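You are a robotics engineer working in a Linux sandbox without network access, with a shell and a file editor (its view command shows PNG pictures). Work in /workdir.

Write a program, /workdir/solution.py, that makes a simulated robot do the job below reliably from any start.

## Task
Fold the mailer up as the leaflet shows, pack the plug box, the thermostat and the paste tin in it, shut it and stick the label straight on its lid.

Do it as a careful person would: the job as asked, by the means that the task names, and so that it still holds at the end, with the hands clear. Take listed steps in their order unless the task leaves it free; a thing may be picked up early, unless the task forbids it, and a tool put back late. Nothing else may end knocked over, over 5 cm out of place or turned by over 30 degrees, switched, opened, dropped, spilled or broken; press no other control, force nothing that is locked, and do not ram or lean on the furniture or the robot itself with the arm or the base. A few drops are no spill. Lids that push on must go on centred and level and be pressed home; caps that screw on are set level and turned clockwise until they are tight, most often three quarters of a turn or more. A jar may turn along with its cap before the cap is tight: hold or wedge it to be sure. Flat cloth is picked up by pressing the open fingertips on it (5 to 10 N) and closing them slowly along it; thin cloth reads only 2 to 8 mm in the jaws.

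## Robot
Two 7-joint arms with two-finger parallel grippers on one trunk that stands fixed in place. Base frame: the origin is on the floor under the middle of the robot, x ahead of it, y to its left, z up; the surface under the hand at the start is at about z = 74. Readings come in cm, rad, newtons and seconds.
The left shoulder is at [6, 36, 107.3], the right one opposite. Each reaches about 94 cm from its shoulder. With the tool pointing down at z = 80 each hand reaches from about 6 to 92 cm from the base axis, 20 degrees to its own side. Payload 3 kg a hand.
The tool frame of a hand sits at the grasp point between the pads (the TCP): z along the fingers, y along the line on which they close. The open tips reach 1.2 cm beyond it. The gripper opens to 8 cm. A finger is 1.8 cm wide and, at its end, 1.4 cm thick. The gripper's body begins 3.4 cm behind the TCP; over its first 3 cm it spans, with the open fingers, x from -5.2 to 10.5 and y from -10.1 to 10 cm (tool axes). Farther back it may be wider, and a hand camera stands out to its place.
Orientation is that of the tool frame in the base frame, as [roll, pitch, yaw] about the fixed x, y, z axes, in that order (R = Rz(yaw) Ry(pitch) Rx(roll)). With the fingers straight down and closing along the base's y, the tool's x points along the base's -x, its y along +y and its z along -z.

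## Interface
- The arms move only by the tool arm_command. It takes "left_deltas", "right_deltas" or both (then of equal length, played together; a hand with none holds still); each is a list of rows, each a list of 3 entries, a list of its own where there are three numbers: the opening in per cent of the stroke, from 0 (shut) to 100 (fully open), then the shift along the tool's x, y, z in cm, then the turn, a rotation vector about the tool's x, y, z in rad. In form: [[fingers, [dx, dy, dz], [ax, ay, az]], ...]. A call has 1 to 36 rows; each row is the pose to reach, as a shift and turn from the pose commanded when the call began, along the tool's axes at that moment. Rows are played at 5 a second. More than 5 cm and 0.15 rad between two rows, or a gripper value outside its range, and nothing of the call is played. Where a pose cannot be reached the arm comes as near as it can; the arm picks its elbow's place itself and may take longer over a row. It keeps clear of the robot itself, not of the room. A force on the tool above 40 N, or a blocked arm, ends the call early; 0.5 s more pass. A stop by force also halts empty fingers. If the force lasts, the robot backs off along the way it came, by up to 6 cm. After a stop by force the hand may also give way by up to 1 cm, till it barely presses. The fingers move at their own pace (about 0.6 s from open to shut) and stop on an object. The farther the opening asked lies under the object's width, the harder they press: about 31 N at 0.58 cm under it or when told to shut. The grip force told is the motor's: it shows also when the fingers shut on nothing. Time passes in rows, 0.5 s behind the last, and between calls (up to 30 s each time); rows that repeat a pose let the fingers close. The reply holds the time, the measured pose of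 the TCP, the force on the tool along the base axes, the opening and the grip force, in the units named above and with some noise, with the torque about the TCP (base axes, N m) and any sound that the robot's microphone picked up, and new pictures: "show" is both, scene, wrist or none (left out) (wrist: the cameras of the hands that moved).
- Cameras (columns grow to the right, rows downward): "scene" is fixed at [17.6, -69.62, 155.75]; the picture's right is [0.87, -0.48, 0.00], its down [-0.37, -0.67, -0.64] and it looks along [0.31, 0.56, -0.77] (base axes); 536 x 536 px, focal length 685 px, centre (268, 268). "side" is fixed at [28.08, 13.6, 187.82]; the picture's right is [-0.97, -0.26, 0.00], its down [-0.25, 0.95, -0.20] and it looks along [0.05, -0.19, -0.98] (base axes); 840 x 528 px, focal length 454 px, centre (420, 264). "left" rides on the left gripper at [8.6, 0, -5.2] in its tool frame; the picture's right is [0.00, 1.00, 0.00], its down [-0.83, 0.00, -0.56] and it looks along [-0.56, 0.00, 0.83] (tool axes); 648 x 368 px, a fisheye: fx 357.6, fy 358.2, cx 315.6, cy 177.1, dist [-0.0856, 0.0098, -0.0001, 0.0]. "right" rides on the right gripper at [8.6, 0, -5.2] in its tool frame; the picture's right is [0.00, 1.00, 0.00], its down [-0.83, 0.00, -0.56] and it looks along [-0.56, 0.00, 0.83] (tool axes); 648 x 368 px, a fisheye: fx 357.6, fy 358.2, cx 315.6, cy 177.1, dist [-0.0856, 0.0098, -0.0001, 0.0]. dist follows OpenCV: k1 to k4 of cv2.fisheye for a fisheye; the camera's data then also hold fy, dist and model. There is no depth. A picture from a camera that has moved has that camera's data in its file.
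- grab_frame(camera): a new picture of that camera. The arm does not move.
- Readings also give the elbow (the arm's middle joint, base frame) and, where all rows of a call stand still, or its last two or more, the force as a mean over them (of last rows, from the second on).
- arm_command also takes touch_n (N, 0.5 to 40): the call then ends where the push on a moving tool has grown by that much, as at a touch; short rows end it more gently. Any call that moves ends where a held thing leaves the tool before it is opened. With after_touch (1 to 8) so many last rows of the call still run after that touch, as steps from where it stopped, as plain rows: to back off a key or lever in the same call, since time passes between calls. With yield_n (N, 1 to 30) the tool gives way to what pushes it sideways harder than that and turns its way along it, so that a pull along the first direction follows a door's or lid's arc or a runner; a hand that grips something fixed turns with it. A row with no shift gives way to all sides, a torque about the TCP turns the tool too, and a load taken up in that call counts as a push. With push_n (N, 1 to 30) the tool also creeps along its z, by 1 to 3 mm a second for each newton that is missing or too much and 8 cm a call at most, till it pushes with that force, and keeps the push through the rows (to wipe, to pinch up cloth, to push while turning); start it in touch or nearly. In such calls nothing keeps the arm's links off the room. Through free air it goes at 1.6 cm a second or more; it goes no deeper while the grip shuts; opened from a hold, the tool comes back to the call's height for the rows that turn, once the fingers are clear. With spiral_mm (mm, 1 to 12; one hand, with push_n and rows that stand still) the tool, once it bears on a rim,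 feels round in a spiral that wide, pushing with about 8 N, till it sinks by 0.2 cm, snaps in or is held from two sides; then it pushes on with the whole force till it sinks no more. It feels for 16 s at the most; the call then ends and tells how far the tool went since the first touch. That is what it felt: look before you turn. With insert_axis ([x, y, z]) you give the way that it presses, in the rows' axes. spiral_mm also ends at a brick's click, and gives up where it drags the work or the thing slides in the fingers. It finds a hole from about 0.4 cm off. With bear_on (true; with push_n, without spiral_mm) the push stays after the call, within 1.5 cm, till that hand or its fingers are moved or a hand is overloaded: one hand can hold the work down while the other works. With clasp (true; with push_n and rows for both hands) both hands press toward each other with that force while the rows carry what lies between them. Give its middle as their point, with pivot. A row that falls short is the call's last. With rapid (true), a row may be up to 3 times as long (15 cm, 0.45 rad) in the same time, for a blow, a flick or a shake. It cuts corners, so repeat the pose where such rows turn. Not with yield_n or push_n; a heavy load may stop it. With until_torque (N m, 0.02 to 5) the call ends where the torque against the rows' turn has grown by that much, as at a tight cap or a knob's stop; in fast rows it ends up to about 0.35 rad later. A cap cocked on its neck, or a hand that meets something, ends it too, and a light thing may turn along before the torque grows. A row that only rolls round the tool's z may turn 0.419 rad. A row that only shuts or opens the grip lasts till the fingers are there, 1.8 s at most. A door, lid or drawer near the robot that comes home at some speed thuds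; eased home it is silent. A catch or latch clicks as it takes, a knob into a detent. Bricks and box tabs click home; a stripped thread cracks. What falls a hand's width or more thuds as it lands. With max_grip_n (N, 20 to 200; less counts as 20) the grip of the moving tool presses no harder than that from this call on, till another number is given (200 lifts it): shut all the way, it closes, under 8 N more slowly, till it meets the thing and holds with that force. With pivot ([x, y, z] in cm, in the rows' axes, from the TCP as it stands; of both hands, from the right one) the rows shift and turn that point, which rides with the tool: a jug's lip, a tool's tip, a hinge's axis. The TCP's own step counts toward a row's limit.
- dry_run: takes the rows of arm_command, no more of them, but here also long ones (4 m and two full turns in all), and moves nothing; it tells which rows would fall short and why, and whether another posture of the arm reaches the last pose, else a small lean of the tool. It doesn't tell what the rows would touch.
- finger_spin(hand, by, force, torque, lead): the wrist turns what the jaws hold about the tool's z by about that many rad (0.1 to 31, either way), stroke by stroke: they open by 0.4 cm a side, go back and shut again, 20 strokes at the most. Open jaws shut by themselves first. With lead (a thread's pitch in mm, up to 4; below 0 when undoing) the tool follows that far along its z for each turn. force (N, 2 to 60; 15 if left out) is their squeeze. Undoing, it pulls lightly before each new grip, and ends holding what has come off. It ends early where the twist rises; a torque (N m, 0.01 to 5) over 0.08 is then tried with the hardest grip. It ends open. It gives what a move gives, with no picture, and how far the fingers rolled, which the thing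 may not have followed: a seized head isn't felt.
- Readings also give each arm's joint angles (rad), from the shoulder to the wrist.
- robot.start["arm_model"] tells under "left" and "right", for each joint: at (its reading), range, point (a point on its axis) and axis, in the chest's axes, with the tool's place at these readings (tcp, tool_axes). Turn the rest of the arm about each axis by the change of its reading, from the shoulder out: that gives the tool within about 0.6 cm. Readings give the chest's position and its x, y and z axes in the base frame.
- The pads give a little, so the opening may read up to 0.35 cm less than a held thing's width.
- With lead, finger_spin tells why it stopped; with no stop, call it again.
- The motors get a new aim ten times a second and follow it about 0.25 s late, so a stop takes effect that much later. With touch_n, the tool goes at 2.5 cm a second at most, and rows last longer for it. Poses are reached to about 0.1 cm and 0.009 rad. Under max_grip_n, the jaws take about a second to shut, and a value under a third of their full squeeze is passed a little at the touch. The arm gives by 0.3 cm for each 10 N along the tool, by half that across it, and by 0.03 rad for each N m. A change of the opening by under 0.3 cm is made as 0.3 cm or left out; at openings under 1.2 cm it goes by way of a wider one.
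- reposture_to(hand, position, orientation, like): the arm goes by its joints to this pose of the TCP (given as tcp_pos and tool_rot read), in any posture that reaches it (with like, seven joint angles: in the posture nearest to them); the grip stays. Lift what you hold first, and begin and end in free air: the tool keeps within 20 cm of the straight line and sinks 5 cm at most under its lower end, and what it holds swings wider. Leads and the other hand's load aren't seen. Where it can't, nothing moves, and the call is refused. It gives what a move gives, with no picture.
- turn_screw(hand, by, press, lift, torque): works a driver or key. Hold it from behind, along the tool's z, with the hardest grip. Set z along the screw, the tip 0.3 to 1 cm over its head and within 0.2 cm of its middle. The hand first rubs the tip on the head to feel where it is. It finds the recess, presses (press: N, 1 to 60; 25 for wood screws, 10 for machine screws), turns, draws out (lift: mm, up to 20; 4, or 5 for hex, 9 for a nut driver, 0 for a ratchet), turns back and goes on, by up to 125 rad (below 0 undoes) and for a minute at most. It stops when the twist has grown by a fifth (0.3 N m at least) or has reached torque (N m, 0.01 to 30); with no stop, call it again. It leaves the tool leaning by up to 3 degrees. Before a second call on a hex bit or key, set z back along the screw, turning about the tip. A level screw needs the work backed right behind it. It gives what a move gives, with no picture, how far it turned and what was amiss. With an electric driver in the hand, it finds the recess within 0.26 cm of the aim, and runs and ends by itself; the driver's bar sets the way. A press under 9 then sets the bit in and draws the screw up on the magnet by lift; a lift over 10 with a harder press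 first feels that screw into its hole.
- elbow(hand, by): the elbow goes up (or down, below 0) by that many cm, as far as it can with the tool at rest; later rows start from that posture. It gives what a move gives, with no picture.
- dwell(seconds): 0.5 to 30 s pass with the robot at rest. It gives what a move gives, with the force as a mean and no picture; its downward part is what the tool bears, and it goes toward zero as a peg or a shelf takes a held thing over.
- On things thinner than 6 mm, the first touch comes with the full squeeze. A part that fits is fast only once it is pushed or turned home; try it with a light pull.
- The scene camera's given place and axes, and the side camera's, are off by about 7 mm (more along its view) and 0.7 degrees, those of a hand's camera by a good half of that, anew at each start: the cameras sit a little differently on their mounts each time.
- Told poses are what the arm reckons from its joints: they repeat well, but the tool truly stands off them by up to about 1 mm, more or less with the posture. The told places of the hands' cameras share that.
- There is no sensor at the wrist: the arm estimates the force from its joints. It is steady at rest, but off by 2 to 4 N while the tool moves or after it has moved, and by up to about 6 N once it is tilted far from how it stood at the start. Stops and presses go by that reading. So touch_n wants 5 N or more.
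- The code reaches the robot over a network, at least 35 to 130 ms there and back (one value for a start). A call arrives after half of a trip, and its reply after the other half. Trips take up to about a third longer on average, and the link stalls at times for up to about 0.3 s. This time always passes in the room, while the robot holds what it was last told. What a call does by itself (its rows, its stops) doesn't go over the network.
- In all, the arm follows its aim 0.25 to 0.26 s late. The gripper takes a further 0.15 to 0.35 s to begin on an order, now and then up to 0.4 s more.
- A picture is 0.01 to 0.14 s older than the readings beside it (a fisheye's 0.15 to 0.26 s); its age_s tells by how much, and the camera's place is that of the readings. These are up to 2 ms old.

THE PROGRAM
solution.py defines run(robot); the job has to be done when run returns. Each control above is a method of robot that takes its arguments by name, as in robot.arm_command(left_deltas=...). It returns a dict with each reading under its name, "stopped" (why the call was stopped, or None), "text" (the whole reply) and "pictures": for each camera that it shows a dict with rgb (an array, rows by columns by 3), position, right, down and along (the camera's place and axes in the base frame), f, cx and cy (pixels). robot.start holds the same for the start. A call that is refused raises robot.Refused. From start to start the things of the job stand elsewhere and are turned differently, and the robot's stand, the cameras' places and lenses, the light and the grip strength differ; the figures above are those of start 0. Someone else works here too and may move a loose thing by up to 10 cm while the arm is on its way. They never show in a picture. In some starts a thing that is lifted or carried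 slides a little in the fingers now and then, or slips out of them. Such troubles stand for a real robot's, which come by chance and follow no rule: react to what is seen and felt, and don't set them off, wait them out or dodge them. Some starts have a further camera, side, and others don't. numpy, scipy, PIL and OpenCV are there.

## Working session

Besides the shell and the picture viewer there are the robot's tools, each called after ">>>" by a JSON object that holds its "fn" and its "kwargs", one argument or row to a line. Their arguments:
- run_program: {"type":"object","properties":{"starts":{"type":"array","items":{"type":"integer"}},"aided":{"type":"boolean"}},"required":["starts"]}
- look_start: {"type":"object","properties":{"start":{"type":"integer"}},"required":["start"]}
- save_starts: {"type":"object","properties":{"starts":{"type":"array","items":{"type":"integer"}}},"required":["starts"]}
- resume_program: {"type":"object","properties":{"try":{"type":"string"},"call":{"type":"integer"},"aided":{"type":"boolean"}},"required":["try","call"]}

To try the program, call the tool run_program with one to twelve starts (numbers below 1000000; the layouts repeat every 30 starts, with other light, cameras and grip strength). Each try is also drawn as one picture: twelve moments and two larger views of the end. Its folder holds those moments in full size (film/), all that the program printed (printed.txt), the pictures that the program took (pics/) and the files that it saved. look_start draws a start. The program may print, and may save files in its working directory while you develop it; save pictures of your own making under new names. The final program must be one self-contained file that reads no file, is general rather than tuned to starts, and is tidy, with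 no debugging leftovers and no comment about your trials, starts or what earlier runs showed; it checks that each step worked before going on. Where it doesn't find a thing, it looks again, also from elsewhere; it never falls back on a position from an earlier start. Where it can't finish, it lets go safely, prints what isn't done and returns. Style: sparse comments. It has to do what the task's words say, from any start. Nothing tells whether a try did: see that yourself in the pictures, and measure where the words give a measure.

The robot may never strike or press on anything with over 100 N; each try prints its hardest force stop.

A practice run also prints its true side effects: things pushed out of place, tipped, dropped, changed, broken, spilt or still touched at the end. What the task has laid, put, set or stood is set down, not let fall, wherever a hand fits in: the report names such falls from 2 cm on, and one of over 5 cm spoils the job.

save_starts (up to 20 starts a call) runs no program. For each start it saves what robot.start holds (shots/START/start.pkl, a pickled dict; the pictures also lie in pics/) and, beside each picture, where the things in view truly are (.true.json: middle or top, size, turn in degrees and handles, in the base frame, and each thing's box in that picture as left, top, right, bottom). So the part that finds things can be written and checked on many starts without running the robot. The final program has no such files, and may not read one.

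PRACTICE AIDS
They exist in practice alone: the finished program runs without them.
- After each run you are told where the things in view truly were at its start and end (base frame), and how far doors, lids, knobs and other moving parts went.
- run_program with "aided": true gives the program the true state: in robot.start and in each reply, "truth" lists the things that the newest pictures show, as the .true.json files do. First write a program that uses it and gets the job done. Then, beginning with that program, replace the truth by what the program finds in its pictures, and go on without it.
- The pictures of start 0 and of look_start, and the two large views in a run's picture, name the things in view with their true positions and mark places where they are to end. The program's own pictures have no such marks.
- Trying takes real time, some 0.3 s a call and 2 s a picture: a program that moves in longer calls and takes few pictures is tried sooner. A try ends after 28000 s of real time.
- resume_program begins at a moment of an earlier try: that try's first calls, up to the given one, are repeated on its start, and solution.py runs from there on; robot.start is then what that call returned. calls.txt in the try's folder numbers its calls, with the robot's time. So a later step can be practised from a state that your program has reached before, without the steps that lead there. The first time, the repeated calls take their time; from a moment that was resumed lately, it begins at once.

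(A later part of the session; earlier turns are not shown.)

```bash
cd /workdir; sed -n 1,420p src/d_job.py
```

```text
# ---------------------------------------------------------------- tool poses, for the mailer's right side

def pinch(hand, x=7.4, lean=10):
    """The tool pose that holds the flat front wall by its edge, in the mailer's frame."""
    return mirrored(tool(vec(x, -HALF_Y - 5.9, CARD / 2), vec(-sin(lean), cos(lean), 0), EX), SIDE[hand])


def front_at(angle):
    return turn(-EX, angle, PANELS['front'][1])


def presser(x, y, azimuth):
    """Fingertips on the flat card, the hand leaning over toward its camera."""
    d = vec(cos(azimuth), sin(azimuth), 0)
    return tool(vec(x, y, CARD), -d * sin(20) - EZ * cos(20), d, at=(0.9, 0, TIP))


def fork(x, y, z, lean, opening, finger=1):
    """Fingers side by side along x, leaning outward, with the end of the outer (1) or inner (-1) pad at that point."""
    return tool(vec(x, y, z), vec(-sin(lean), 0, -cos(lean)), -EY, at=(0, -finger * opening / 25, TIP)), opening


def scoop(hinge, length, y, angle, lean, opening, swing=0, lap=1.3):
    """The fork with its outer pad under the edge of a panel that stands at this angle."""
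    edge = vec(hinge, y, CARD / 2) + length * vec(cos(angle), 0, sin(angle)) + CARD / 2 * vec(sin(angle), 0, -cos(angle))
    along = max(angle, 90 - lean)
    tip = edge - lap * vec(cos(along), 0, sin(along))
    return turn(EZ, swing, tip) @ fork(*tip, lean, opening)[0], opening


def side_scoop(angle, y=0):
    return scoop(HALF_X, 13.57, y, angle, np.interp(angle, (60, 88), (40, 30)), np.interp(angle, (60, 88), (100, 55)))


def ear_scoop(angle):
    return scoop(9, 5.7, 9.4, angle, np.interp(angle, (50, 139), (40, 20)), np.interp(angle, (50, 110), (100, 40)),
                 np.interp(angle, (30, 80), (12, 0)))


def curl(finger, y, keys):
    """The fork's way with one fingertip on the inner wall, through keys of the three folds, lean, opening, reach and aside."""
    keys, way = np.array(keys, float), []
    for t in span(0, len(keys) - 1, 1 / 6):
        outer, top, inner, lean, opening, reach, aside = (np.interp(t, range(len(keys)), k) for k in keys.T)
        F = panel_frames({'right outer': outer, 'right top': top, 'right inner': inner})['right inner']
        pad = apply(F, (16.52 + reach, y, 0))
        pad -= F[:3, 2] * max(0, 1.45 * finger * vec(cos(lean), 0, -sin(lean)) @ F[:3, 2])
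        way.append((turn(EZ, aside, pad) @ turn(EX, aside, pad) @ fork(*pad, lean, opening, finger)[0], opening))
    return way


def back_ear_pinch(angle):
    """The tool on the back ear while the back wall stands at this angle."""
    F = panel_frames({'back': angle, 'right back ear': np.interp(angle, (40, 70), (82, 92))})['right back ear']
    lean, normal = max(30 - angle, -13), F[:3, 2]
    z = vec(0, -sin(lean), -cos(lean))
    z -= normal * (z @ normal)
    return tool(apply(F, (13.0, 11.0, CARD / 2)), z, np.cross(normal, z)), 0


def lid_part(name, lid=0, wing=0, tuck=0):
    return panel_frames({'back': 89, 'lid': lid, 'right wing': wing, 'tuck': tuck})[name]


def with_pad(R, side, corner, point, opening):
    """The tool, turned by R, with a corner at the end of one pad (the one toward `side`) at that point."""
    at = (corner, np.sign(R[:3, 1] @ side) * opening / 25, TIP)
    return tool(point, R[:3, 2], R[:3, 0], at=at), opening


def wing_pinch(angle):
    return lid_part('right wing', wing=angle) @ tool(vec(12.4, 21.3, CARD / 2), vec(-sin(20), -cos(20), 0), EX), 0


def wing_push(angle):
    point = apply(lid_part('right wing', wing=angle), (np.interp(angle, (100, 135), (11.1, 12.8)), 20.5, 0))
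    return with_pad(wing_pinch(np.interp(angle, (100, 135), (100, 92)))[0], EX, -0.9, point, 70)


def tuck_pinch(lid, tuck):
    return lid_part('tuck', lid, tuck=tuck) @ tool(vec(4.5, 28.3, CARD / 2), vec(-sin(10), -cos(10), 0), EX), 0


def tuck_press(lid, tuck):
    """The tuck flap's edge in the corner between the palm and the front finger."""
    R = turn(EX, np.clip(lid + tuck - 90, 0, 15)) @ tool(vec(0, 0, 0), -EZ, EX)
    return tool(apply(lid_part('tuck', lid, tuck=tuck), (4.5, 30.5, 0)), R[:3, 2], EX, at=(0, 4.1, -3.4)), 100


def lid_back(lid):
    """The open fork with its rear fingertip on the lid."""
    R = turn(EX, min(lid + 3, 10)) @ tool(vec(0, 0, 0), -EZ, EX)
    return with_pad(R, EY, 0, apply(lid_part('lid', lid), (2.5, 22.3, 0)), 100)


def lid_front(lid, tuck):
    """The fork astride the lid's front edge, one fingertip on the lid and one on the tuck flap."""
    R = turn(EX, 10) @ tool(vec(0, 0, 0), -EZ, EX)
    F, point = lid_part('lid', lid), apply(lid_part('tuck', lid, tuck=tuck), (2.5, 28.1, 0))
    gap = (F[:3, 3] - point) @ F[:3, 2] / (-R[:3, 1] @ F[:3, 2])
    return with_pad(R, -EY, 0, point, 12.5 * gap)


def through(pose, keys, parts=5):
    keys = np.array(keys, float)
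    return [pose(*(np.interp(t, range(len(keys)), k) for k in keys.T)) for t in span(0, len(keys) - 1, 1 / parts)]


def label_fork(tab, middle, lap, opening=0):
    """In the label's frame: the fork with its near pad behind the tab, while the label's parts stand at these angles."""
    z = vec(0, cos(70), -sin(70))
    edge = vec(2, LABEL_PART * (0.5 - cos(middle) - cos(tab)), LABEL_PART * (sin(middle) + sin(tab)))
    return with_pad(tool(vec(0, 0, 0), z, EX), -EY, 0, edge + lap * z, opening)


LABEL_PART, LABEL_PLACE = 3.8, shift(2, 0.16, WALL + CARD)
ITEMS = {'plug box': (2.2, 4.5, 0, -3.2, 0.3, 1.15), 'paste tin': (2.9, 4.85, 10, 3.0, 2.0, 1.1),
         'thermostat': (3.05, 5.1, 0, 1.5, -2.85, 0.25)}


# ---------------------------------------------------------------- making room

FREE_DEPTH, OVERHANG = 46, 3.5
MIDDLE = vec(0, 6.5, 0)
FEEDER_TOP = 7.5
FEEDER = np.array([((-6, -3.3, -FEEDER_TOP), (6, 8.5, 0)), ((-4.2, -5.9, -1), (4.2, 0, 0.2))])
BLANK = np.vstack([outer_face(name, 1.5) for name in PANELS])


def blank_at(x, y, yaw):
    return on_table(x, y, yaw) @ shift(-MIDDLE)


def blank_place(box):
    return np.r_[apply(box, MIDDLE)[:2], yaw_of(box)]


def blank_way(first, last, step, angle):
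    count = max(np.linalg.norm((last - first)[:2]) / step, abs(last[2] - first[2]) / angle)
    return np.linspace(first, last, int(count) + 2)[1:]


def gap_to_feeder(label, points):
    return box_distance(apply(inv(label), points), FEEDER).min()


def swept_beside(box, hand):
    """Points of the room that a hand takes up while it gets under the flaps on its side."""
    poses = [shift(3, 0, 0) @ side_scoop(9.5, y)[0] for y in (-1, 0)] + [shift(3, 0, 0) @ ear_scoop(23)[0], side_scoop(30)[0]]
    return np.vstack([apply(box @ mirrored(T, SIDE[hand]), HAND) for T in poses])


def footprint(name, place, fingers=False):
    """Circles (x, y, r) that cover an item and, if asked, the open fingers beside it."""
    circles = [(0, y, 2.6) for y in ((-3.2, 0, 3.2) if name == 'plug box' else (0,))] + [(x, 0, 1.2) for x in (-4.8, 4.8)] * fingers
    return np.array([(*apply(place, (x, y, 0))[:2], r) for x, y, r in circles])


def work_place(near, label):
    """Where the mailer is folded: square to the robot, with room for the right hand beside the feeder."""
    x = min(near + 15, max(52, near + 10))
    for y in range(7, 31):
        box = on_table(x, y, -90)
        if gap_to_feeder(label, np.vstack([swept_beside(box, 'right'), apply(box, BLANK)])) > 2:
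            return box
    raise Failed('no room to fold the mailer')


def drag_plan(box, near, y, label):
    """Places (x, y, yaw) by way of which the blank gets its front wall over the table's edge without hitting anything."""
    first = blank_place(box)
    turned = wrap(-90 - first[2])
    margin = min(1.5, gap_to_feeder(label, apply(box, BLANK)) - 0.2)
    depth = max(near + FREE_DEPTH, apply(box, BLANK)[:, 0].max() + 0.2)
    x = near + HALF_Y + WALL - OVERHANG + MIDDLE[1]
    plans = []
    for aside in range(0, 20, 2):
        for swing in (turned, turned - 360 * np.sign(turned)):
            last = vec(x, y + aside, first[2] + swing)
            clear = np.r_[x + 1, last[1], first[2]]
            for stops in ([], [clear], [np.r_[first[0], first[1] + 6, first[2]], clear]):
                plans.append((aside + abs(swing) / 12 + 2 * len(stops), [first] + stops + [last]))
    for _, stops in sorted(plans, key=lambda plan: plan[0]):
        legs = list(zip(stops, stops[1:]))
        swept = np.vstack([apply(blank_at(*p), BLANK) for leg in legs for p in blank_way(*leg, 2, 5)])
        if swept[:, 0].max() < depth and gap_to_feeder(label, swept) > margin:
            return [p for leg in legs for p in blank_way(*leg, 24, 45)], swept
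    raise Failed('no room to turn the blank')


def drag_holds(first, last, label):
    """Choices of where both hands press on the blank, in its frame, to drag it from one place to another."""
    across = turn(EZ, -(first[2] + last[2]) / 2)[:3, 1]
    along = np.cross(across, EZ)
    ring = 1.8 * np.array([vec(cos(a), sin(a), 0) for a in range(0, 360, 45)])
    for a, b in sorted(((a, b) for a in range(-2, 14) for b in range(-8, 9, 2)), key=lambda ab: np.hypot(*ab)):
        points = {h: MIDDLE + (a - 12.2 * SIDE[h]) * across + b * along for h in HANDS}
        holds = {h: tool(points[h], -EZ, -SIDE[h] * across, at=(0, 0, TIP)) for h in HANDS}
        on_card = all(np.linalg.norm(BLANK - p, axis=1).min() < 1 for h in HANDS for p in points[h] + ring)
        if on_card and all(gap_to_feeder(label, apply(blank_at(*p) @ holds['right'], HAND)) > 1.5
                           for p in np.linspace(first, last, 6)):
            yield holds


# ---------------------------------------------------------------- the job

class Job:
    def __init__(self, robot):
        self.rig = Rig(robot, self.obstacles)
        self.cameras = {hand: Camera() for hand in HANDS}
        self.box, self.folds, self.seen = np.eye(4), {}, {}
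        self.holder = self.grasp = self.near = self.left = self.label = None
        self.items = {}

    def obstacles(self):
        points = [apply(self.box @ F, FACES[name][::37]) for name, F in panel_frames(self.folds).items()]
        if self.label is not None:
            points.append(apply(self.label, box_points(FEEDER, 2)))
        return np.vstack(points)

    def view(self, hand):
        rig = self.rig
        rig.wait(0.5)
        blocks = []
        for h in HANDS:
            boxes = hand_boxes(12.5 * rig.width(h)) + vec(-0.25, 0.25)[:, None]
            blocks += [apply(rig.pose(h), box_points([b], 99)) for b in (boxes[:7] if h == hand else boxes)]
        blocks += [ball[:3] + ball[3] * BALL for ball in rig.arms[OTHER[hand]].balls(rig.joints(OTHER[hand]))]
        return View(rig.picture(hand), self.cameras[hand], blocks)

    def look(self, hand, target, azimuth, tilt, distance, height=100):
        """A view of the target; the azimuth is counted from ahead toward the hand's own side."""
        for aim in ((azimuth, tilt), ((azimuth + 180) / 2, tilt + 10), (180, 34)):
            pose = viewpoint(target, -SIDE[hand] * aim[0], aim[1], distance)
            if self.rig.route(hand, [pose], height):
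                break
        self.rig.travel(hand, [pose], height)
        return self.view(hand)

    def survey(self):
        """Finds the table's edges and the blank, and learns from several views of it how the cameras sit."""
        wide = {h: self.look(h, vec(55, y, TABLE), 180, 15, 52) for h, y in (('left', 34), ('right', -20))}
        for view in wide.values():
            learn_table_colour(view)
        box, _ = spot_blank(wide.values())
        target = np.clip(apply(box, MIDDLE), (50, -2, 0), (60, 10, TABLE))
        views = []
        for hand in HANDS:
            self.rig.rest(OTHER[hand])
            views += [self.look(hand, target, *aim) for aim in ((50, 20, 38), (130, 25, 46), (215, 15, 42))]
        self.rig.rest('right')
        self.box, share = calibrate(views, spot_blank(views)[0])
        if share < 0.6:
            raise Failed('the flat blank was not found')
        self.near, self.left = table_edges(list(wide.values()))
        self.label = self.search('label', 'right', vec(55, -25), wide['right']) @ shift(0, 0, FEEDER_TOP)
        self.items = {name: self.search(name, 'left', vec(55, 34), wide['left']) for name in ITEMS}

    def search(self, name, hand, around, view=None):
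        """Looks for a thing all over the table, from one place after another."""
        stands = [np.clip(around, (48, -30), (62, 40))] + [vec(x, -SIDE[hand] * y) for x, y in ((50, 40), (62, 25), (52, 5))]
        for stand in stands:
            view = view or self.look(hand, vec(*stand, TABLE), 180, 15, 46, 104)
            score, pose = spot(name, view, (self.near, -50), (self.near + 52, self.left))
            if score > 0.3:
                return pose
            view = None
        raise Failed(f'the {name} was not found')

    def locate(self, hand):
        """Finds the mailer as it stands now, with this hand's camera."""
        view = self.look(hand, apply(self.box, (3 * SIDE[hand], 3, 3)), 90, 34, 42, 104)
        self.box, self.seen, share = track(view, self.box, self.folds)
        if self.holder:
            _, y, z = apply(inv(self.box), self.rig.pose(self.holder)[:3, 3]) - PANELS['front'][1]
            self.folds['front'] = np.degrees(np.arctan2(z, -y))
            self.grasp = inv(self.box @ front_at(self.folds['front'])) @ self.rig.pose(self.holder)
        return view, share

    def locate_blank(self, views):
        box, _ = spot_blank(views)
        x, _, share = fit(views, [view.card() for view in views], lambda x: mailer_solids(on_table(*x), {}),
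                          np.r_[box[:2, 3], yaw_of(box)], (3, 3, 10))
        if share < 0.6:
            raise Failed('the flat blank was not found')
        self.box = on_table(*x)

    def item_gap(self, name, place):
        """The room that is left between an item at this place, with the fingers beside it, and the other items."""
        gaps = [99]
        for other, T in self.items.items():
            if other != name:
                for A, B in ((footprint(name, place, True), footprint(other, T)),
                             (footprint(name, place), footprint(other, T, other == 'plug box'))):
                    gaps.append((np.linalg.norm(A[:, None, :2] - B[:, :2], axis=2) - A[:, 2:] - B[:, 2]).min())
        return min(gaps)

    def make_room(self, swept):
        """Sets aside the items that are in the way of these points."""
        swept = cKDTree(swept[swept[:, 2] < TABLE + 5.5, :2])
        spots = [on_table(x, y, -90) for x in np.arange(self.near + 7, 83) for y in np.arange(self.left - 5, 25, -1)
                 if np.hypot(x - 6, y - 36) < 76]

        def clear(name, place):
            circles = footprint(name, place)
            return (swept.query(circles[:, :2])[0] - circles[:, 2]).min()

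        for _ in range(6):
            due = [name for name in ITEMS if clear(name, self.items[name]) < 1.5]
            if self.item_gap('plug box', self.items['plug box']) < 0.3:
                due = sorted(list(ITEMS)[1:], key=lambda name: np.linalg.norm((self.items[name] - self.items['plug box'])[:2, 3]))
            if not due:
                return
            name, here = due[0], self.items[due[0]][:2, 3]
            for place in sorted(spots, key=lambda T: np.linalg.norm(T[:2, 3] - here) - 1.2 * T[1, 3]):
                if clear(name, place) > 2.5 and self.item_gap(name, place) > 1:
                    self.park(name, place)
                    break
            else:
                raise Failed(f'no room for the {name}')

    def drag(self, last):
        """Slides the flat blank to a place under the fingertips of both hands, and looks where it came to lie."""
        rig, first = self.rig, blank_place(self.box)
        first[2] = last[2] + wrap(first[2] - last[2])
        way = [blank_at(*p) for p in [first, *blank_way(first, last, 0.45, 1.2)]]
        for holds in drag_holds(first, last, self.label):
            ways = {h: [shift(0, 0, 12) @ way[0] @ holds[h]] + [B @ holds[h] for B in way] for h in HANDS}
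            if all(rig.route(h, ways[h][::4], 86) for h in HANDS):
                break
        else:
            raise Failed('the blank is out of reach')
        for hand in sorted(HANDS, key=lambda h: SIDE[h] * (ways[h][0] - rig.aim[h])[1, 3]):
            rig.travel(hand, ways[hand][::4], 86, 0)
        for z, step in ((0.7, 2), (-0.05, 0.1)):
            rig.play({h: rig.rows(h, [shift(0, 0, z) @ ways[h][1]], step) for h in HANDS})
        rig.play({h: [(shift(0, 0, -0.05) @ T, 0) for T in ways[h][1:]] for h in HANDS})
        rig.play({h: rig.rows(h, [shift(0, 0, 2) @ rig.aim[h], shift(0, -5 * SIDE[h], 22) @ rig.aim[h]]) for h in HANDS})
        self.locate_blank([self.view(h) for h in HANDS])

    def lay_out(self):
        """Clears the work place and brings the blank there, its front wall jutting out over the table's edge."""
        place = work_place(self.near, self.label)
        stops, swept = drag_plan(self.box, self.near, place[1, 3], self.label)
        self.make_room(np.vstack([swept, swept_beside(place, 'left'), apply(place, BLANK)]))
        self.rig.rest('left')
        for stop in stops[:-1]:
            self.drag(stop)
            self.note('leg')
        for _ in range(4):
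            self.drag(stops[-1])
            self.note('last')
            miss = blank_place(self.box) - stops[-1]
            if abs(self.near - apply(self.box, (7, -HALF_Y - WALL, 0))[0] - OVERHANG) < 1.3 and abs(wrap(miss[2])) < 8:
                return place
        raise Failed('the blank would not slide to the edge')

    def hold_down(self, hand, T, force, opening):
        rig = self.rig
        rig.travel(hand, [shift(0, 0, 5) @ T, T], 90, opening)
        rig.go(hand, [shift(0, 0, 0.6) @ T], step=1.5)
        rig.insist(lambda: rig.go(hand, [shift(0, 0, -0.15) @ T], step=0.08))
        rig.bear(hand, force)

    def hover(self, name, hand, grasp):
        """Takes the open hand over an item, wherever that now is, and returns the pose that grips it."""
        rig = self.rig
        for _ in range(6):
            item = self.items[name]
            turns = [0] if name == 'plug box' else [0, -30, 30, -60, 60, -90]
            frame = max((item @ turn(EZ, a) for a in turns), key=lambda T: min(1, self.item_gap(name, T)))
            rig.travel(hand, [back_off(frame @ grasp, 11), frame @ grasp], 92, 100)
            score, seen = spot(name, self.view(hand), item[:2, 3] - 13, item[:2, 3] + 13)
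            self.items[name] = seen if score > 0.45 else self.search(name, hand, item[:2, 3])
            if score > 0.45 and np.linalg.norm((seen - item)[:2, 3]) < 1.5 and abs(wrap(yaw_of(seen) - yaw_of(item))) < 20:
                return seen @ inv(item) @ frame @ grasp
        raise Failed(f'the {name} was not found')

    def pick(self, name, hand, lean=0):
        """Takes an item from the table and returns the tool's pose in the item's frame."""
        rig, grasp = self.rig, tool(vec(0, 0, ITEMS[name][0]), vec(0, sin(lean), -cos(lean)), -EY)
        for _ in range(4):
            G = self.hover(name, hand, grasp)
            rig.go(hand, [back_off(G, 5)])
            if not rig.touch(hand, [G], 0.5, 12):
                rig.grip(hand, 0, max_grip_n=200)
                if abs(rig.width(hand) - ITEMS[name][1]) < 0.3:
                    return grasp
                rig.grip(hand, 100)
            rig.go(hand, [back_off(G, 7)])
        raise Failed(f'could not take the {name}')

    def park(self, name, place):
        rig = self.rig
        grasp = self.pick(name, 'left')
        P = place @ shift(0, 0, 0.1) @ grasp
        rig.go('left', [back_off(rig.aim['left'], 6), back_off(P, 6), back_off(P, 2)])
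        rig.touch('left', [P], 0.3, 10)
        rig.grip('left', 100)
        rig.go('left', [back_off(P, 8)])
        self.items[name] = place

    def take_front(self, hand, angle=72):
        """Hooks the front wall's edge with the heel of the near pad, raises it between the open fingers and pinches it."""
        rig, G = self.rig, pinch(hand, 6.5, 0) @ shift(0, 0, 0.9)
        P = self.box @ front_at(angle) @ G

        def hooking(a, lap, under=0):
            point = apply(self.box @ front_at(a), (G[0, 3], -HALF_Y - WALL + lap, -under))
            opening = np.interp(a, (30, angle), (100, 50))
            return tool(point, P[:3, 2], P[:3, 0], at=(0, opening / 25 * SIDE[hand], HEEL)), opening

        way = [hooking(0, -1.2, 0.3), hooking(0, 0.55, 0.3)]
        way += [hooking(a, np.interp(a, (0, 45, angle), (0.55, 0.65, 0.95))) for a in span(0, angle, 3)]
        rig.travel(hand, [back_off(way[0][0], 6)] + [T for T, _ in way], 88, 100)
        self.hold_down(OTHER[hand], self.box @ mirrored(presser(2, 3, 60), -SIDE[hand]), 20, 0)
        rig.go(hand, way[:1], step=1)
        rig.go(hand, way[1:10], step=0.3)
```

```bash
cd /workdir; sed -n 421,816p src/d_job.py
```

```text
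        self.note('hooked')
        rig.go(hand, way[9:] + [(P, 8)], step=0.4)
        rig.grip(hand, 0)
        self.note('pinched')
        if not 0.12 < rig.width(hand) < 0.5:
            raise Failed('the front wall is not in the fingers')
        self.holder, self.grasp, self.folds['front'] = hand, G, angle

    def bend_front(self, angle):
        self.rig.go(self.holder, [self.front_pose(a) for a in span(self.folds['front'], angle, 4)])
        self.folds['front'] = angle

    def front_pose(self, angle, box=None):
        return (self.box if box is None else box) @ front_at(angle) @ self.grasp

    def placed(self, hand, way):
        """A way given for the mailer's right side, on this hand's side of it in the base frame."""
        return [(self.box @ mirrored(T, SIDE[hand]), opening) for T, opening in way]

    def set_front(self):
        """Bends the front wall right over and holds it there, so that it stays nearly upright afterwards."""
        rig, hand, other = self.rig, self.holder, OTHER[self.holder]
        x = abs(self.grasp[0, 3])

        def pushing(angle):
            point = apply(front_at(angle), (x, -HALF_Y - 5.3, 0))
            return tool(point, vec(-sin(10), 0, -cos(10)), EX, at=(0, 1.2, TIP)), 30

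        self.bend_front(90)
        self.hold_down(other, self.box @ mirrored(presser(8.6, 3.5, 60), SIDE[other]), 20, 0)
        rig.go(hand, self.placed(hand, [pushing(90)]), step=0.2)
        rig.go(hand, self.placed(hand, map(pushing, span(90, 147, 3))))
        self.note('over')
        rig.wait(8)
        rig.go(hand, self.placed(hand, map(pushing, span(147, 72, 6))))
        self.note('free')
        self.grasp, self.folds['front'] = pinch(hand), 84
        rig.go(hand, [(self.front_pose(84), 20)], step=0.3)
        rig.grip(hand, 0)
        rig.rest(other)

    def fold_front_ear(self, hand):
        rig, way = self.rig, []
        self.bend_front(90)
        for angle in span(-12, 143, 6):
            R = leaning(-10, np.interp(angle, (-12, 139), (20, 28)), np.interp(angle, (-12, 139), (-100, -90)))
            way.append((against(R, 'right front ear', (13.4, -10.3), {'front': 90, 'right front ear': angle}), 0))
        way = self.placed(hand, way)
        above = shift(0, 0, 7) @ way[0][0]
        rig.travel(hand, [above] + [T for T, _ in way], 92, 0)
        rig.go(hand, way, step=1)
        self.note('ear', [hand + ' front ear'])
        rig.wait(5)
        rig.go(hand, way[:-14:-1])
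        rig.go(hand, [shift(0, 0, 7) @ rig.aim[hand]])
        self.folds[hand + ' front ear'] = 81

    def scoop_up(self, hand, way, height, name):
        """Lifts the mailer's front, gets a finger under the edge at which the way begins, and goes along the way."""
        rig, way = self.rig, self.placed(hand, way)
        outside = shift(3 * SIDE[hand] * self.box[:3, 0]) @ way[0][0]
        rig.travel(hand, [shift(0, 0, 6) @ outside, outside] + [T for T, _ in way], 92, 100)
        down = rig.aim[self.holder]
        rig.go(self.holder, [shift(0, 0, height) @ self.front_pose(84)], step=1)
        self.note('tilted', [name])
        rig.go(hand, [outside], step=1.5)
        rig.go(hand, way[:1], step=0.6)
        rig.go(self.holder, [down], step=0.6)
        self.note('under', [name])
        rig.go(hand, way[:8], step=1)
        self.note('mid', [name])
        rig.go(hand, way[7:], step=1)
        self.note('up', [name])
        return way

    def fold_back_ear(self, hand):
        way = self.scoop_up(hand, map(ear_scoop, span(23, 140, 6)), 7, hand + ' back ear')
        self.rig.wait(5)
        self.rig.go(hand, way[:-14:-1])
        self.rig.go(hand, [shift(0, 0, 5) @ self.rig.aim[hand]])
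        self.folds[hand + ' back ear'] = 81

    def lift_side(self, hand):
        way = self.scoop_up(hand, [side_scoop(a) for a in span(9.5, 65, 5)], 4.5, hand + ' outer')
        self.rig.go(hand, way[:1:-1])
        self.rig.go(hand, [shift(2 * SIDE[hand] * self.box[:3, 0]) @ self.rig.aim[hand]])
        self.folds[hand + ' outer'] = 20

    def change_hands(self):
        rig, old, new = self.rig, self.holder, OTHER[self.holder]
        self.bend_front(82)
        rig.grip(old, 30)
        rig.go(old, [back_off(rig.aim[old], 5)])
        rig.rest(old)
        self.holder, self.grasp = new, pinch(new)
        P = self.front_pose(82)
        rig.travel(new, [back_off(P, 5), P], 92, 35)
        rig.go(new, [P], step=1)
        rig.grip(new, 0)

    def slide(self, box):
        way = [shift(0, 0, 0.5) @ B for B in [self.box] + between(self.box, box, 1.5, 3)] + [box]
        self.rig.go(self.holder, [self.front_pose(self.folds['front'], B) for B in way])
        self.box = box

    def let_go(self, hand, opening=30):
        self.rig.grip(hand, opening)
        self.rig.go(hand, [back_off(self.rig.aim[hand], 6)], step=1.5)

    def raise_back(self, hand):
        """Pulls the back wall up by its ear, which turns between the pads."""
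        rig = self.rig
        way = self.placed(hand, map(back_ear_pinch, span(0, 90, 3)))
        G = way[0][0]
        rig.travel(hand, [back_off(G, 5)] + [T for T, _ in way], 92, 35)
        rig.go(hand, [G], step=1)
        rig.grip(hand, 0, max_grip_n=22)
        rig.go(hand, way[:21])
        self.note('60', ['back', 'front'])
        level = [shift(0, 0, way[20][0][2, 3] - T[2, 3]) @ T for T, _ in way[20:]]
        rig.push(hand, level + level[-1:] * 8, 20, -EZ, bear_on=True)
        self.folds['back'] = 88
        self.note('up', ['back', 'front'])

    def pin_walls(self, hand):
        """Sinks astride the front wall: one finger keeps it upright, the palm's far end holds the back wall's ear down."""
        def astride(z):
            pad = vec(7.5, -HALF_Y - 0.25, z)
            return turn(EZ, -11, pad) @ turn(EX, -4, pad) @ tool(pad, -EZ, EX, at=(0, 1.2, 0)), 30

        self.rig.go(hand, self.placed(hand, [astride(6), astride(4.3)]), step=0.5)
        self.rig.bear(hand, 25)
        self.holder, self.folds['front'] = None, 87
        self.note('pinned', ['back', 'front'])

    def hold_box(self, hand, x=6.9, y=-5.7, pitch=0):
        """Bears on a finished side wall with the palm, the fingers astride the front wall or ahead of it."""
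        down = vec(0, -sin(pitch), -cos(pitch))
        way = self.placed(hand, [(tool(vec(x, y, z + 10 * sin(pitch)), down, EX), 30) for z in (9, 4.1)])
        self.rig.travel(hand, [T for T, _ in way], 90, 30)
        self.rig.go(hand, way, step=0.8)
        self.rig.bear(hand, 25)
        self.note('held', ['back', 'front'])

    def roll_side(self, hand):
        rig, N = self.rig, [hand + ' outer', hand + ' top', hand + ' inner', 'front', 'back']
        outward = SIDE[hand] * self.box[:3, 0]
        way = self.placed(hand, [side_scoop(a, -1) for a in span(9.5, 88, 5)])
        outside = shift(2.5 * outward) @ way[0][0]
        rig.travel(hand, [shift(0, 0, 8) @ outside, outside] + [T for T, _ in way], 96, 100)
        rig.go(hand, [outside] + way, step=1)
        self.note('88', N)
        rig.wait(3)
        rig.go(hand, [(shift(14 * outward + 3 * EZ) @ rig.aim[hand], 0)], step=2)
        way = self.placed(hand, curl(-1, -1, [
            (40, 3, 3, 40, 0, 3.4, 0), (70, 5, 5, 35, 0, 3.4, 0), (91, 20, 8, 32, 30, 3.4, 0), (91, 55, 10, 28, 80, 3.5, 0), (91, 85, 12, 24, 85, 3.8, 0),
            (91, 92, 25, 18, 72, 4.1, 0), (91, 95, 42, 10, 58, 4.3, 0), (91, 92, 62, 3, 40, 4.1, 0), (91, 85, 85, 0, 28, 4.0, 0)]))
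        rig.go(hand, [shift(3 * outward) @ way[0][0]])
        rig.go(hand, way, step=1)
        self.note('curled', N)
        self.latch_side(hand)
        self.folds.update({f'{hand} {part}': 90 for part in ('outer', 'top', 'inner', 'front ear', 'back ear')}, front=89, back=89)

    def latch_side(self, hand):
        """Squeezes the double wall till its tabs stand over their slots, and presses them home with the palm."""
        rig, N = self.rig, [hand + ' outer', hand + ' top', hand + ' inner']

        def astride(x, z, opening):
            return self.placed(hand, [(tool(vec(x, -1, z), -EZ, -EY), opening)])

        rig.heard = ''
        for _ in range(5):
            rig.go(hand, astride(8.8, 3.5, 28), step=0.2)
            rig.grip(hand, 0, max_grip_n=200)
            self.note('shut', N)
            if rig.width(hand) < 1.15:
                break
        rig.go(hand, astride(8.95, 3.55, 20) * 3)
        rig.go(hand, astride(8.95, 2.7, 20) * 3, step=0.06)
        self.note('pressed', N)
        rig.go(hand, astride(8.95, 9, 35), step=1)
        if 'click' not in rig.heard:
            raise Failed(f'the {hand} wall did not click home')

    def pack(self, name, hand):
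        rig = self.rig
        _, _, lean, x, y, drop = ITEMS[name]
        grasp = self.pick(name, hand, lean)
        P = self.box @ shift(x, y, CARD + drop) @ grasp
        above = shift(0, 0, 7.5) @ P
        rig.go(hand, [shift(0, 0, 12) @ rig.aim[hand]])
        rig.travel(hand, [shift(-5 * self.box[:3, 1] + 4 * EZ) @ above, above, P], 90)
        rig.go(hand, [above], step=2)
        rig.touch(hand, [P], 0.5, 10)
        rig.grip(hand, 12.5 * (rig.width(hand) + 0.6))
        rig.go(hand, [above, shift(-5 * self.box[:3, 1] + 4 * EZ) @ above], step=1.5)
        del self.items[name]

    def unhand(self, hand):
        self.rig.relax(hand)
        self.rig.go(hand, [shift(0, 0, 4) @ self.rig.aim[hand]])
        self.rig.rest(hand)

    def fold_wing(self, hand):
        rig, N = self.rig, ['lid', hand + ' wing']
        roll = self.placed(hand, map(wing_pinch, span(0, 100, 6)))
        push = self.placed(hand, map(wing_push, span(100, 146, 4)))
        G = roll[0][0]
        rig.travel(hand, [back_off(G, 4)] + [T for T, _ in roll + push], 103, 45)
        rig.go(hand, [G], step=1)
        rig.grip(hand, 0, max_grip_n=20)
        self.note('pinched', N)
        rig.go(hand, roll)
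        self.note('rolled', N)
        rig.go(hand, push, step=0.5)
        self.note('over', N)
        rig.wait(5)
        rig.go(hand, push[::-1] + [shift(1.8 * SIDE[hand] * self.box[:3, 0]) @ push[0][0]], step=1)
        rig.go(hand, [back_off(rig.aim[hand], 5)])
        self.folds[hand + ' wing'] = 81
        self.note('free', N)

    def fold_tuck(self, hand):
        rig, N = self.rig, ['lid', 'tuck']
        bend = self.placed(hand, through(tuck_pinch, [(0, 0), (-24, 40)]))
        press = self.placed(hand, through(tuck_press, [(-8, 28), (-20, 65), (-30, 110), (-36, 141)]))
        G = bend[0][0]
        rig.travel(hand, [back_off(G, 5)] + [T for T, _ in bend + press], 104, 60)
        rig.go(hand, [G], step=1)
        rig.grip(hand, 0, max_grip_n=20)
        rig.go(hand, bend)
        self.note('bent', N)
        rig.wait(2)
        rig.grip(hand, 100)
        self.note('open', N)
        rig.go(hand, [shift(0, 0, 1.5) @ press[0][0]] + press[:6], step=0.5)
        self.note('65', N)
        rig.go(hand, press[5:], step=0.5)
        self.note('over', N)
        rig.wait(5)
        rig.go(hand, press[:8:-1] + [shift(-3 * self.box[:3, 1] + 3 * EZ) @ press[9][0]], step=0.7)
        rig.go(hand, [shift(0, 0, 7) @ rig.aim[hand]])
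        self.folds['tuck'], self.folds['lid'] = 80, -12
        self.note('free', N)

    def hold_rim(self, hand):
        """Bears on a side wall's outer edge with one fingertip, clear of the lid's way."""
        T = tool(vec(HALF_X + CARD / 2, -3, WALL + CARD), vec(-sin(25), 0, -cos(25)), EX, at=(-0.2, -4.7, TIP))
        way = self.placed(hand, [(shift(2, 0, 5) @ T, 100), (shift(0, 0, 0.5) @ T, 100), (shift(0, 0, -0.1) @ T, 100)])
        self.rig.travel(hand, [T for T, _ in way], 92, 100)
        self.rig.go(hand, way[:2], step=1)
        self.rig.go(hand, way[2:], step=0.1)
        self.rig.bear(hand, 20)
        self.note('rim', ['lid'])

    def shut_lid(self, hand):
        rig, N = self.rig, ['lid', 'tuck', 'left wing', 'right wing']
        lower = self.placed(hand, map(lid_back, span(self.folds['lid'] - 10, 42, 4)))
        enter = self.placed(hand, through(lid_front, [(44, 76), (51, 95), (59, 111), (69, 106)]))
        R = tool(vec(0, 0, 0), -EZ, EX)
        sink = self.placed(hand, [with_pad(R, EY, 0, vec(2.5, 1, z), 100) for z in (8.9, 7.0)])
        rig.travel(hand, [back_off(lower[0][0], 5)] + [T for T, _ in lower + enter + sink], 103, 100)
        rig.go(hand, lower, step=0.6)
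        self.note('42', N)
        rig.go(hand, enter[:6], step=0.3)
        self.note('51', N)
        rig.go(hand, enter[5:11], step=0.3)
        self.note('59', N)
        rig.go(hand, enter[10:], step=0.3)
        self.note('69', N)
        rig.go(hand, sink, step=0.2)
        self.note('down', N)
        rig.go(hand, self.placed(hand, [(shift(2.5, -3, 12) @ R, 100), (shift(2, -4, 12) @ R, 0)]), step=1)
        self.note('off', N)
        rig.go(hand, self.placed(hand, [(shift(2, -4, 8.2) @ R, 0)]), step=0.3)
        rig.push(hand, [rig.aim[hand]] * 25, 12, -EZ)
        self.note('pressed', N)
        rig.relax(hand)
        self.folds.update({name: 90 for name in N})
        self.note('shut', N)

    def take_label(self):
        """Bends up the tab that juts out of the feeder, pinches it and peels the label off."""
        rig = self.rig
        view = self.look('right', self.label[:3, 3], 150, 20, 24)
        score, seen = spot('label', view, self.label[:2, 3] - 13, self.label[:2, 3] + 13)
        if score < 0.6:
            raise Failed('the label was not found')
        self.label = seen @ shift(0, 0, FEEDER_TOP)
        L = self.label @ shift(0, 0, 0.25)
        way = [label_fork(a, 0, np.interp(a, (0, 45), (1.7, 1.3)), np.interp(a, (35, 70), (100, 18))) for a in span(-8, 70, 3)]
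        first = L @ shift(0, -0.8, 0) @ way[0][0]
        way = [(L @ T, opening) for T, opening in way]
        rig.travel('right', [back_off(first, 5), first] + [T for T, _ in way], 95, 100)
        rig.go('right', [first, way[0]], step=0.5)
        rig.go('right', way, step=0.2)
        rig.grip('right', 0, max_grip_n=20)
        rig.grip('right', 0, max_grip_n=200)
        self.tell('hard', self.label)
        rig.go('right', [shift(L[:3, :3] @ step) @ rig.aim['right'] for step in (vec(0, 1.5, 3), vec(0, 4, 12))], step=0.5)
        self.tell('off', self.label)

    def lay_label(self):
        """Lands the label's far end, rolls the rest down, and lets go while the other hand pins it."""
        rig, L = self.rig, self.box @ LABEL_PLACE
        offsets = (5.5, 11), (5.5, 6.3), (3.2, 5.4), (1.2, 3), (0.3, 1.2), (0, 0), (-1.5, 1), (-3.5, 6)
        way = [L @ shift(0, *offset) @ label_fork(70, 15, 2.0)[0] for offset in offsets]
        rig.travel('right', way, 96)
        rig.wait(1)
        self.tell('above', L)
        rig.go('right', way[1:6], step=0.3)
        self.tell('laid', L)
        d = vec(cos(150), sin(150), 0)
        pin = L @ tool(vec(-2.6, 3.9, 0), -d * sin(35) - EZ * cos(35), d, at=(0.9, 0, TIP))
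        rig.travel('left', [shift(L[:3, :3] @ vec(-12, 0, 8)) @ pin, shift(0, 0, 1) @ pin], 92, 0)
        rig.go('left', [shift(0, 0, 1) @ pin], step=1.5)
        rig.go('left', [shift(0, 0, -0.3) @ pin], step=0.1)
        self.tell('pinned', L)
        rig.grip('right', 25)
        rig.go('right', way[6:], step=0.3)
        self.tell('free', L)
        rig.go('left', [shift(0, 0, 2) @ pin, shift(L[:3, :3] @ vec(-12, 0, 8)) @ pin], step=1.5)
        rig.rest('left')

    def press_label(self):
        rig, L = self.rig, self.box @ LABEL_PLACE
        spots = [L @ tool(vec(x, y * LABEL_PART, 0), -EZ, EX, at=(0, 0, TIP)) for y in (0, -1, 1) for x in (0, -2.4, 2.4)]
        rig.travel('right', [shift(0, 0, 3) @ spots[0]] + spots, 90, 0)
        for T in spots:
            rig.go('right', [shift(0, 0, 1) @ T], step=1.5)
            rig.go('right', [shift(0, 0, z) @ T for z in (-0.3, -0.3, -0.3, -0.3, 0.2, 0.6, 1)], step=0.2)
        self.tell('pressed', L)
        rig.go('right', [shift(0, 0, 6) @ rig.aim['right']])

    def fold_up(self):
        rig = self.rig
        place = self.lay_out()
        self.take_front('right')
        self.unhand('left')
        self.slide(place)
        self.locate('left')
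        self.set_front()
        for hand in HANDS:
            if self.holder == hand:
                self.change_hands()
            self.locate(hand)
            self.fold_front_ear(hand)
            self.locate(hand)
            self.fold_back_ear(hand)
            self.locate(hand)
            self.lift_side(hand)
        self.locate('right')
        self.raise_back('right')
        self.pin_walls('left')
        self.let_go('right')
        self.locate('right')
        self.roll_side('right')
        self.unhand('right')
        self.unhand('left')
        self.locate('right')
        self.hold_box('right')
        self.locate('left')
        self.roll_side('left')
        self.unhand('left')
        self.unhand('right')

    def fill(self):
        for name in ITEMS:
            self.locate('left')
            self.pack(name, 'left')

    def shut(self):
        for hand in ('right', 'left'):
            self.locate(OTHER[hand])
            self.hold_box(OTHER[hand], 9, -11, 4)
            self.locate(hand)
            self.fold_wing(hand)
            if hand == 'left':
                self.fold_tuck(hand)
            self.rig.rest(hand)
            self.unhand(OTHER[hand])
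        self.locate('left')
        self.hold_rim('left')
        self.locate('right')
        self.shut_lid('right')
        self.rig.rest('right')
        self.unhand('left')

    def stick(self):
        self.locate('left')
        self.rig.rest('left')
        self.take_label()
        self.lay_label()
        self.press_label()
        self.locate('right')
        self.rig.rest('right')
```

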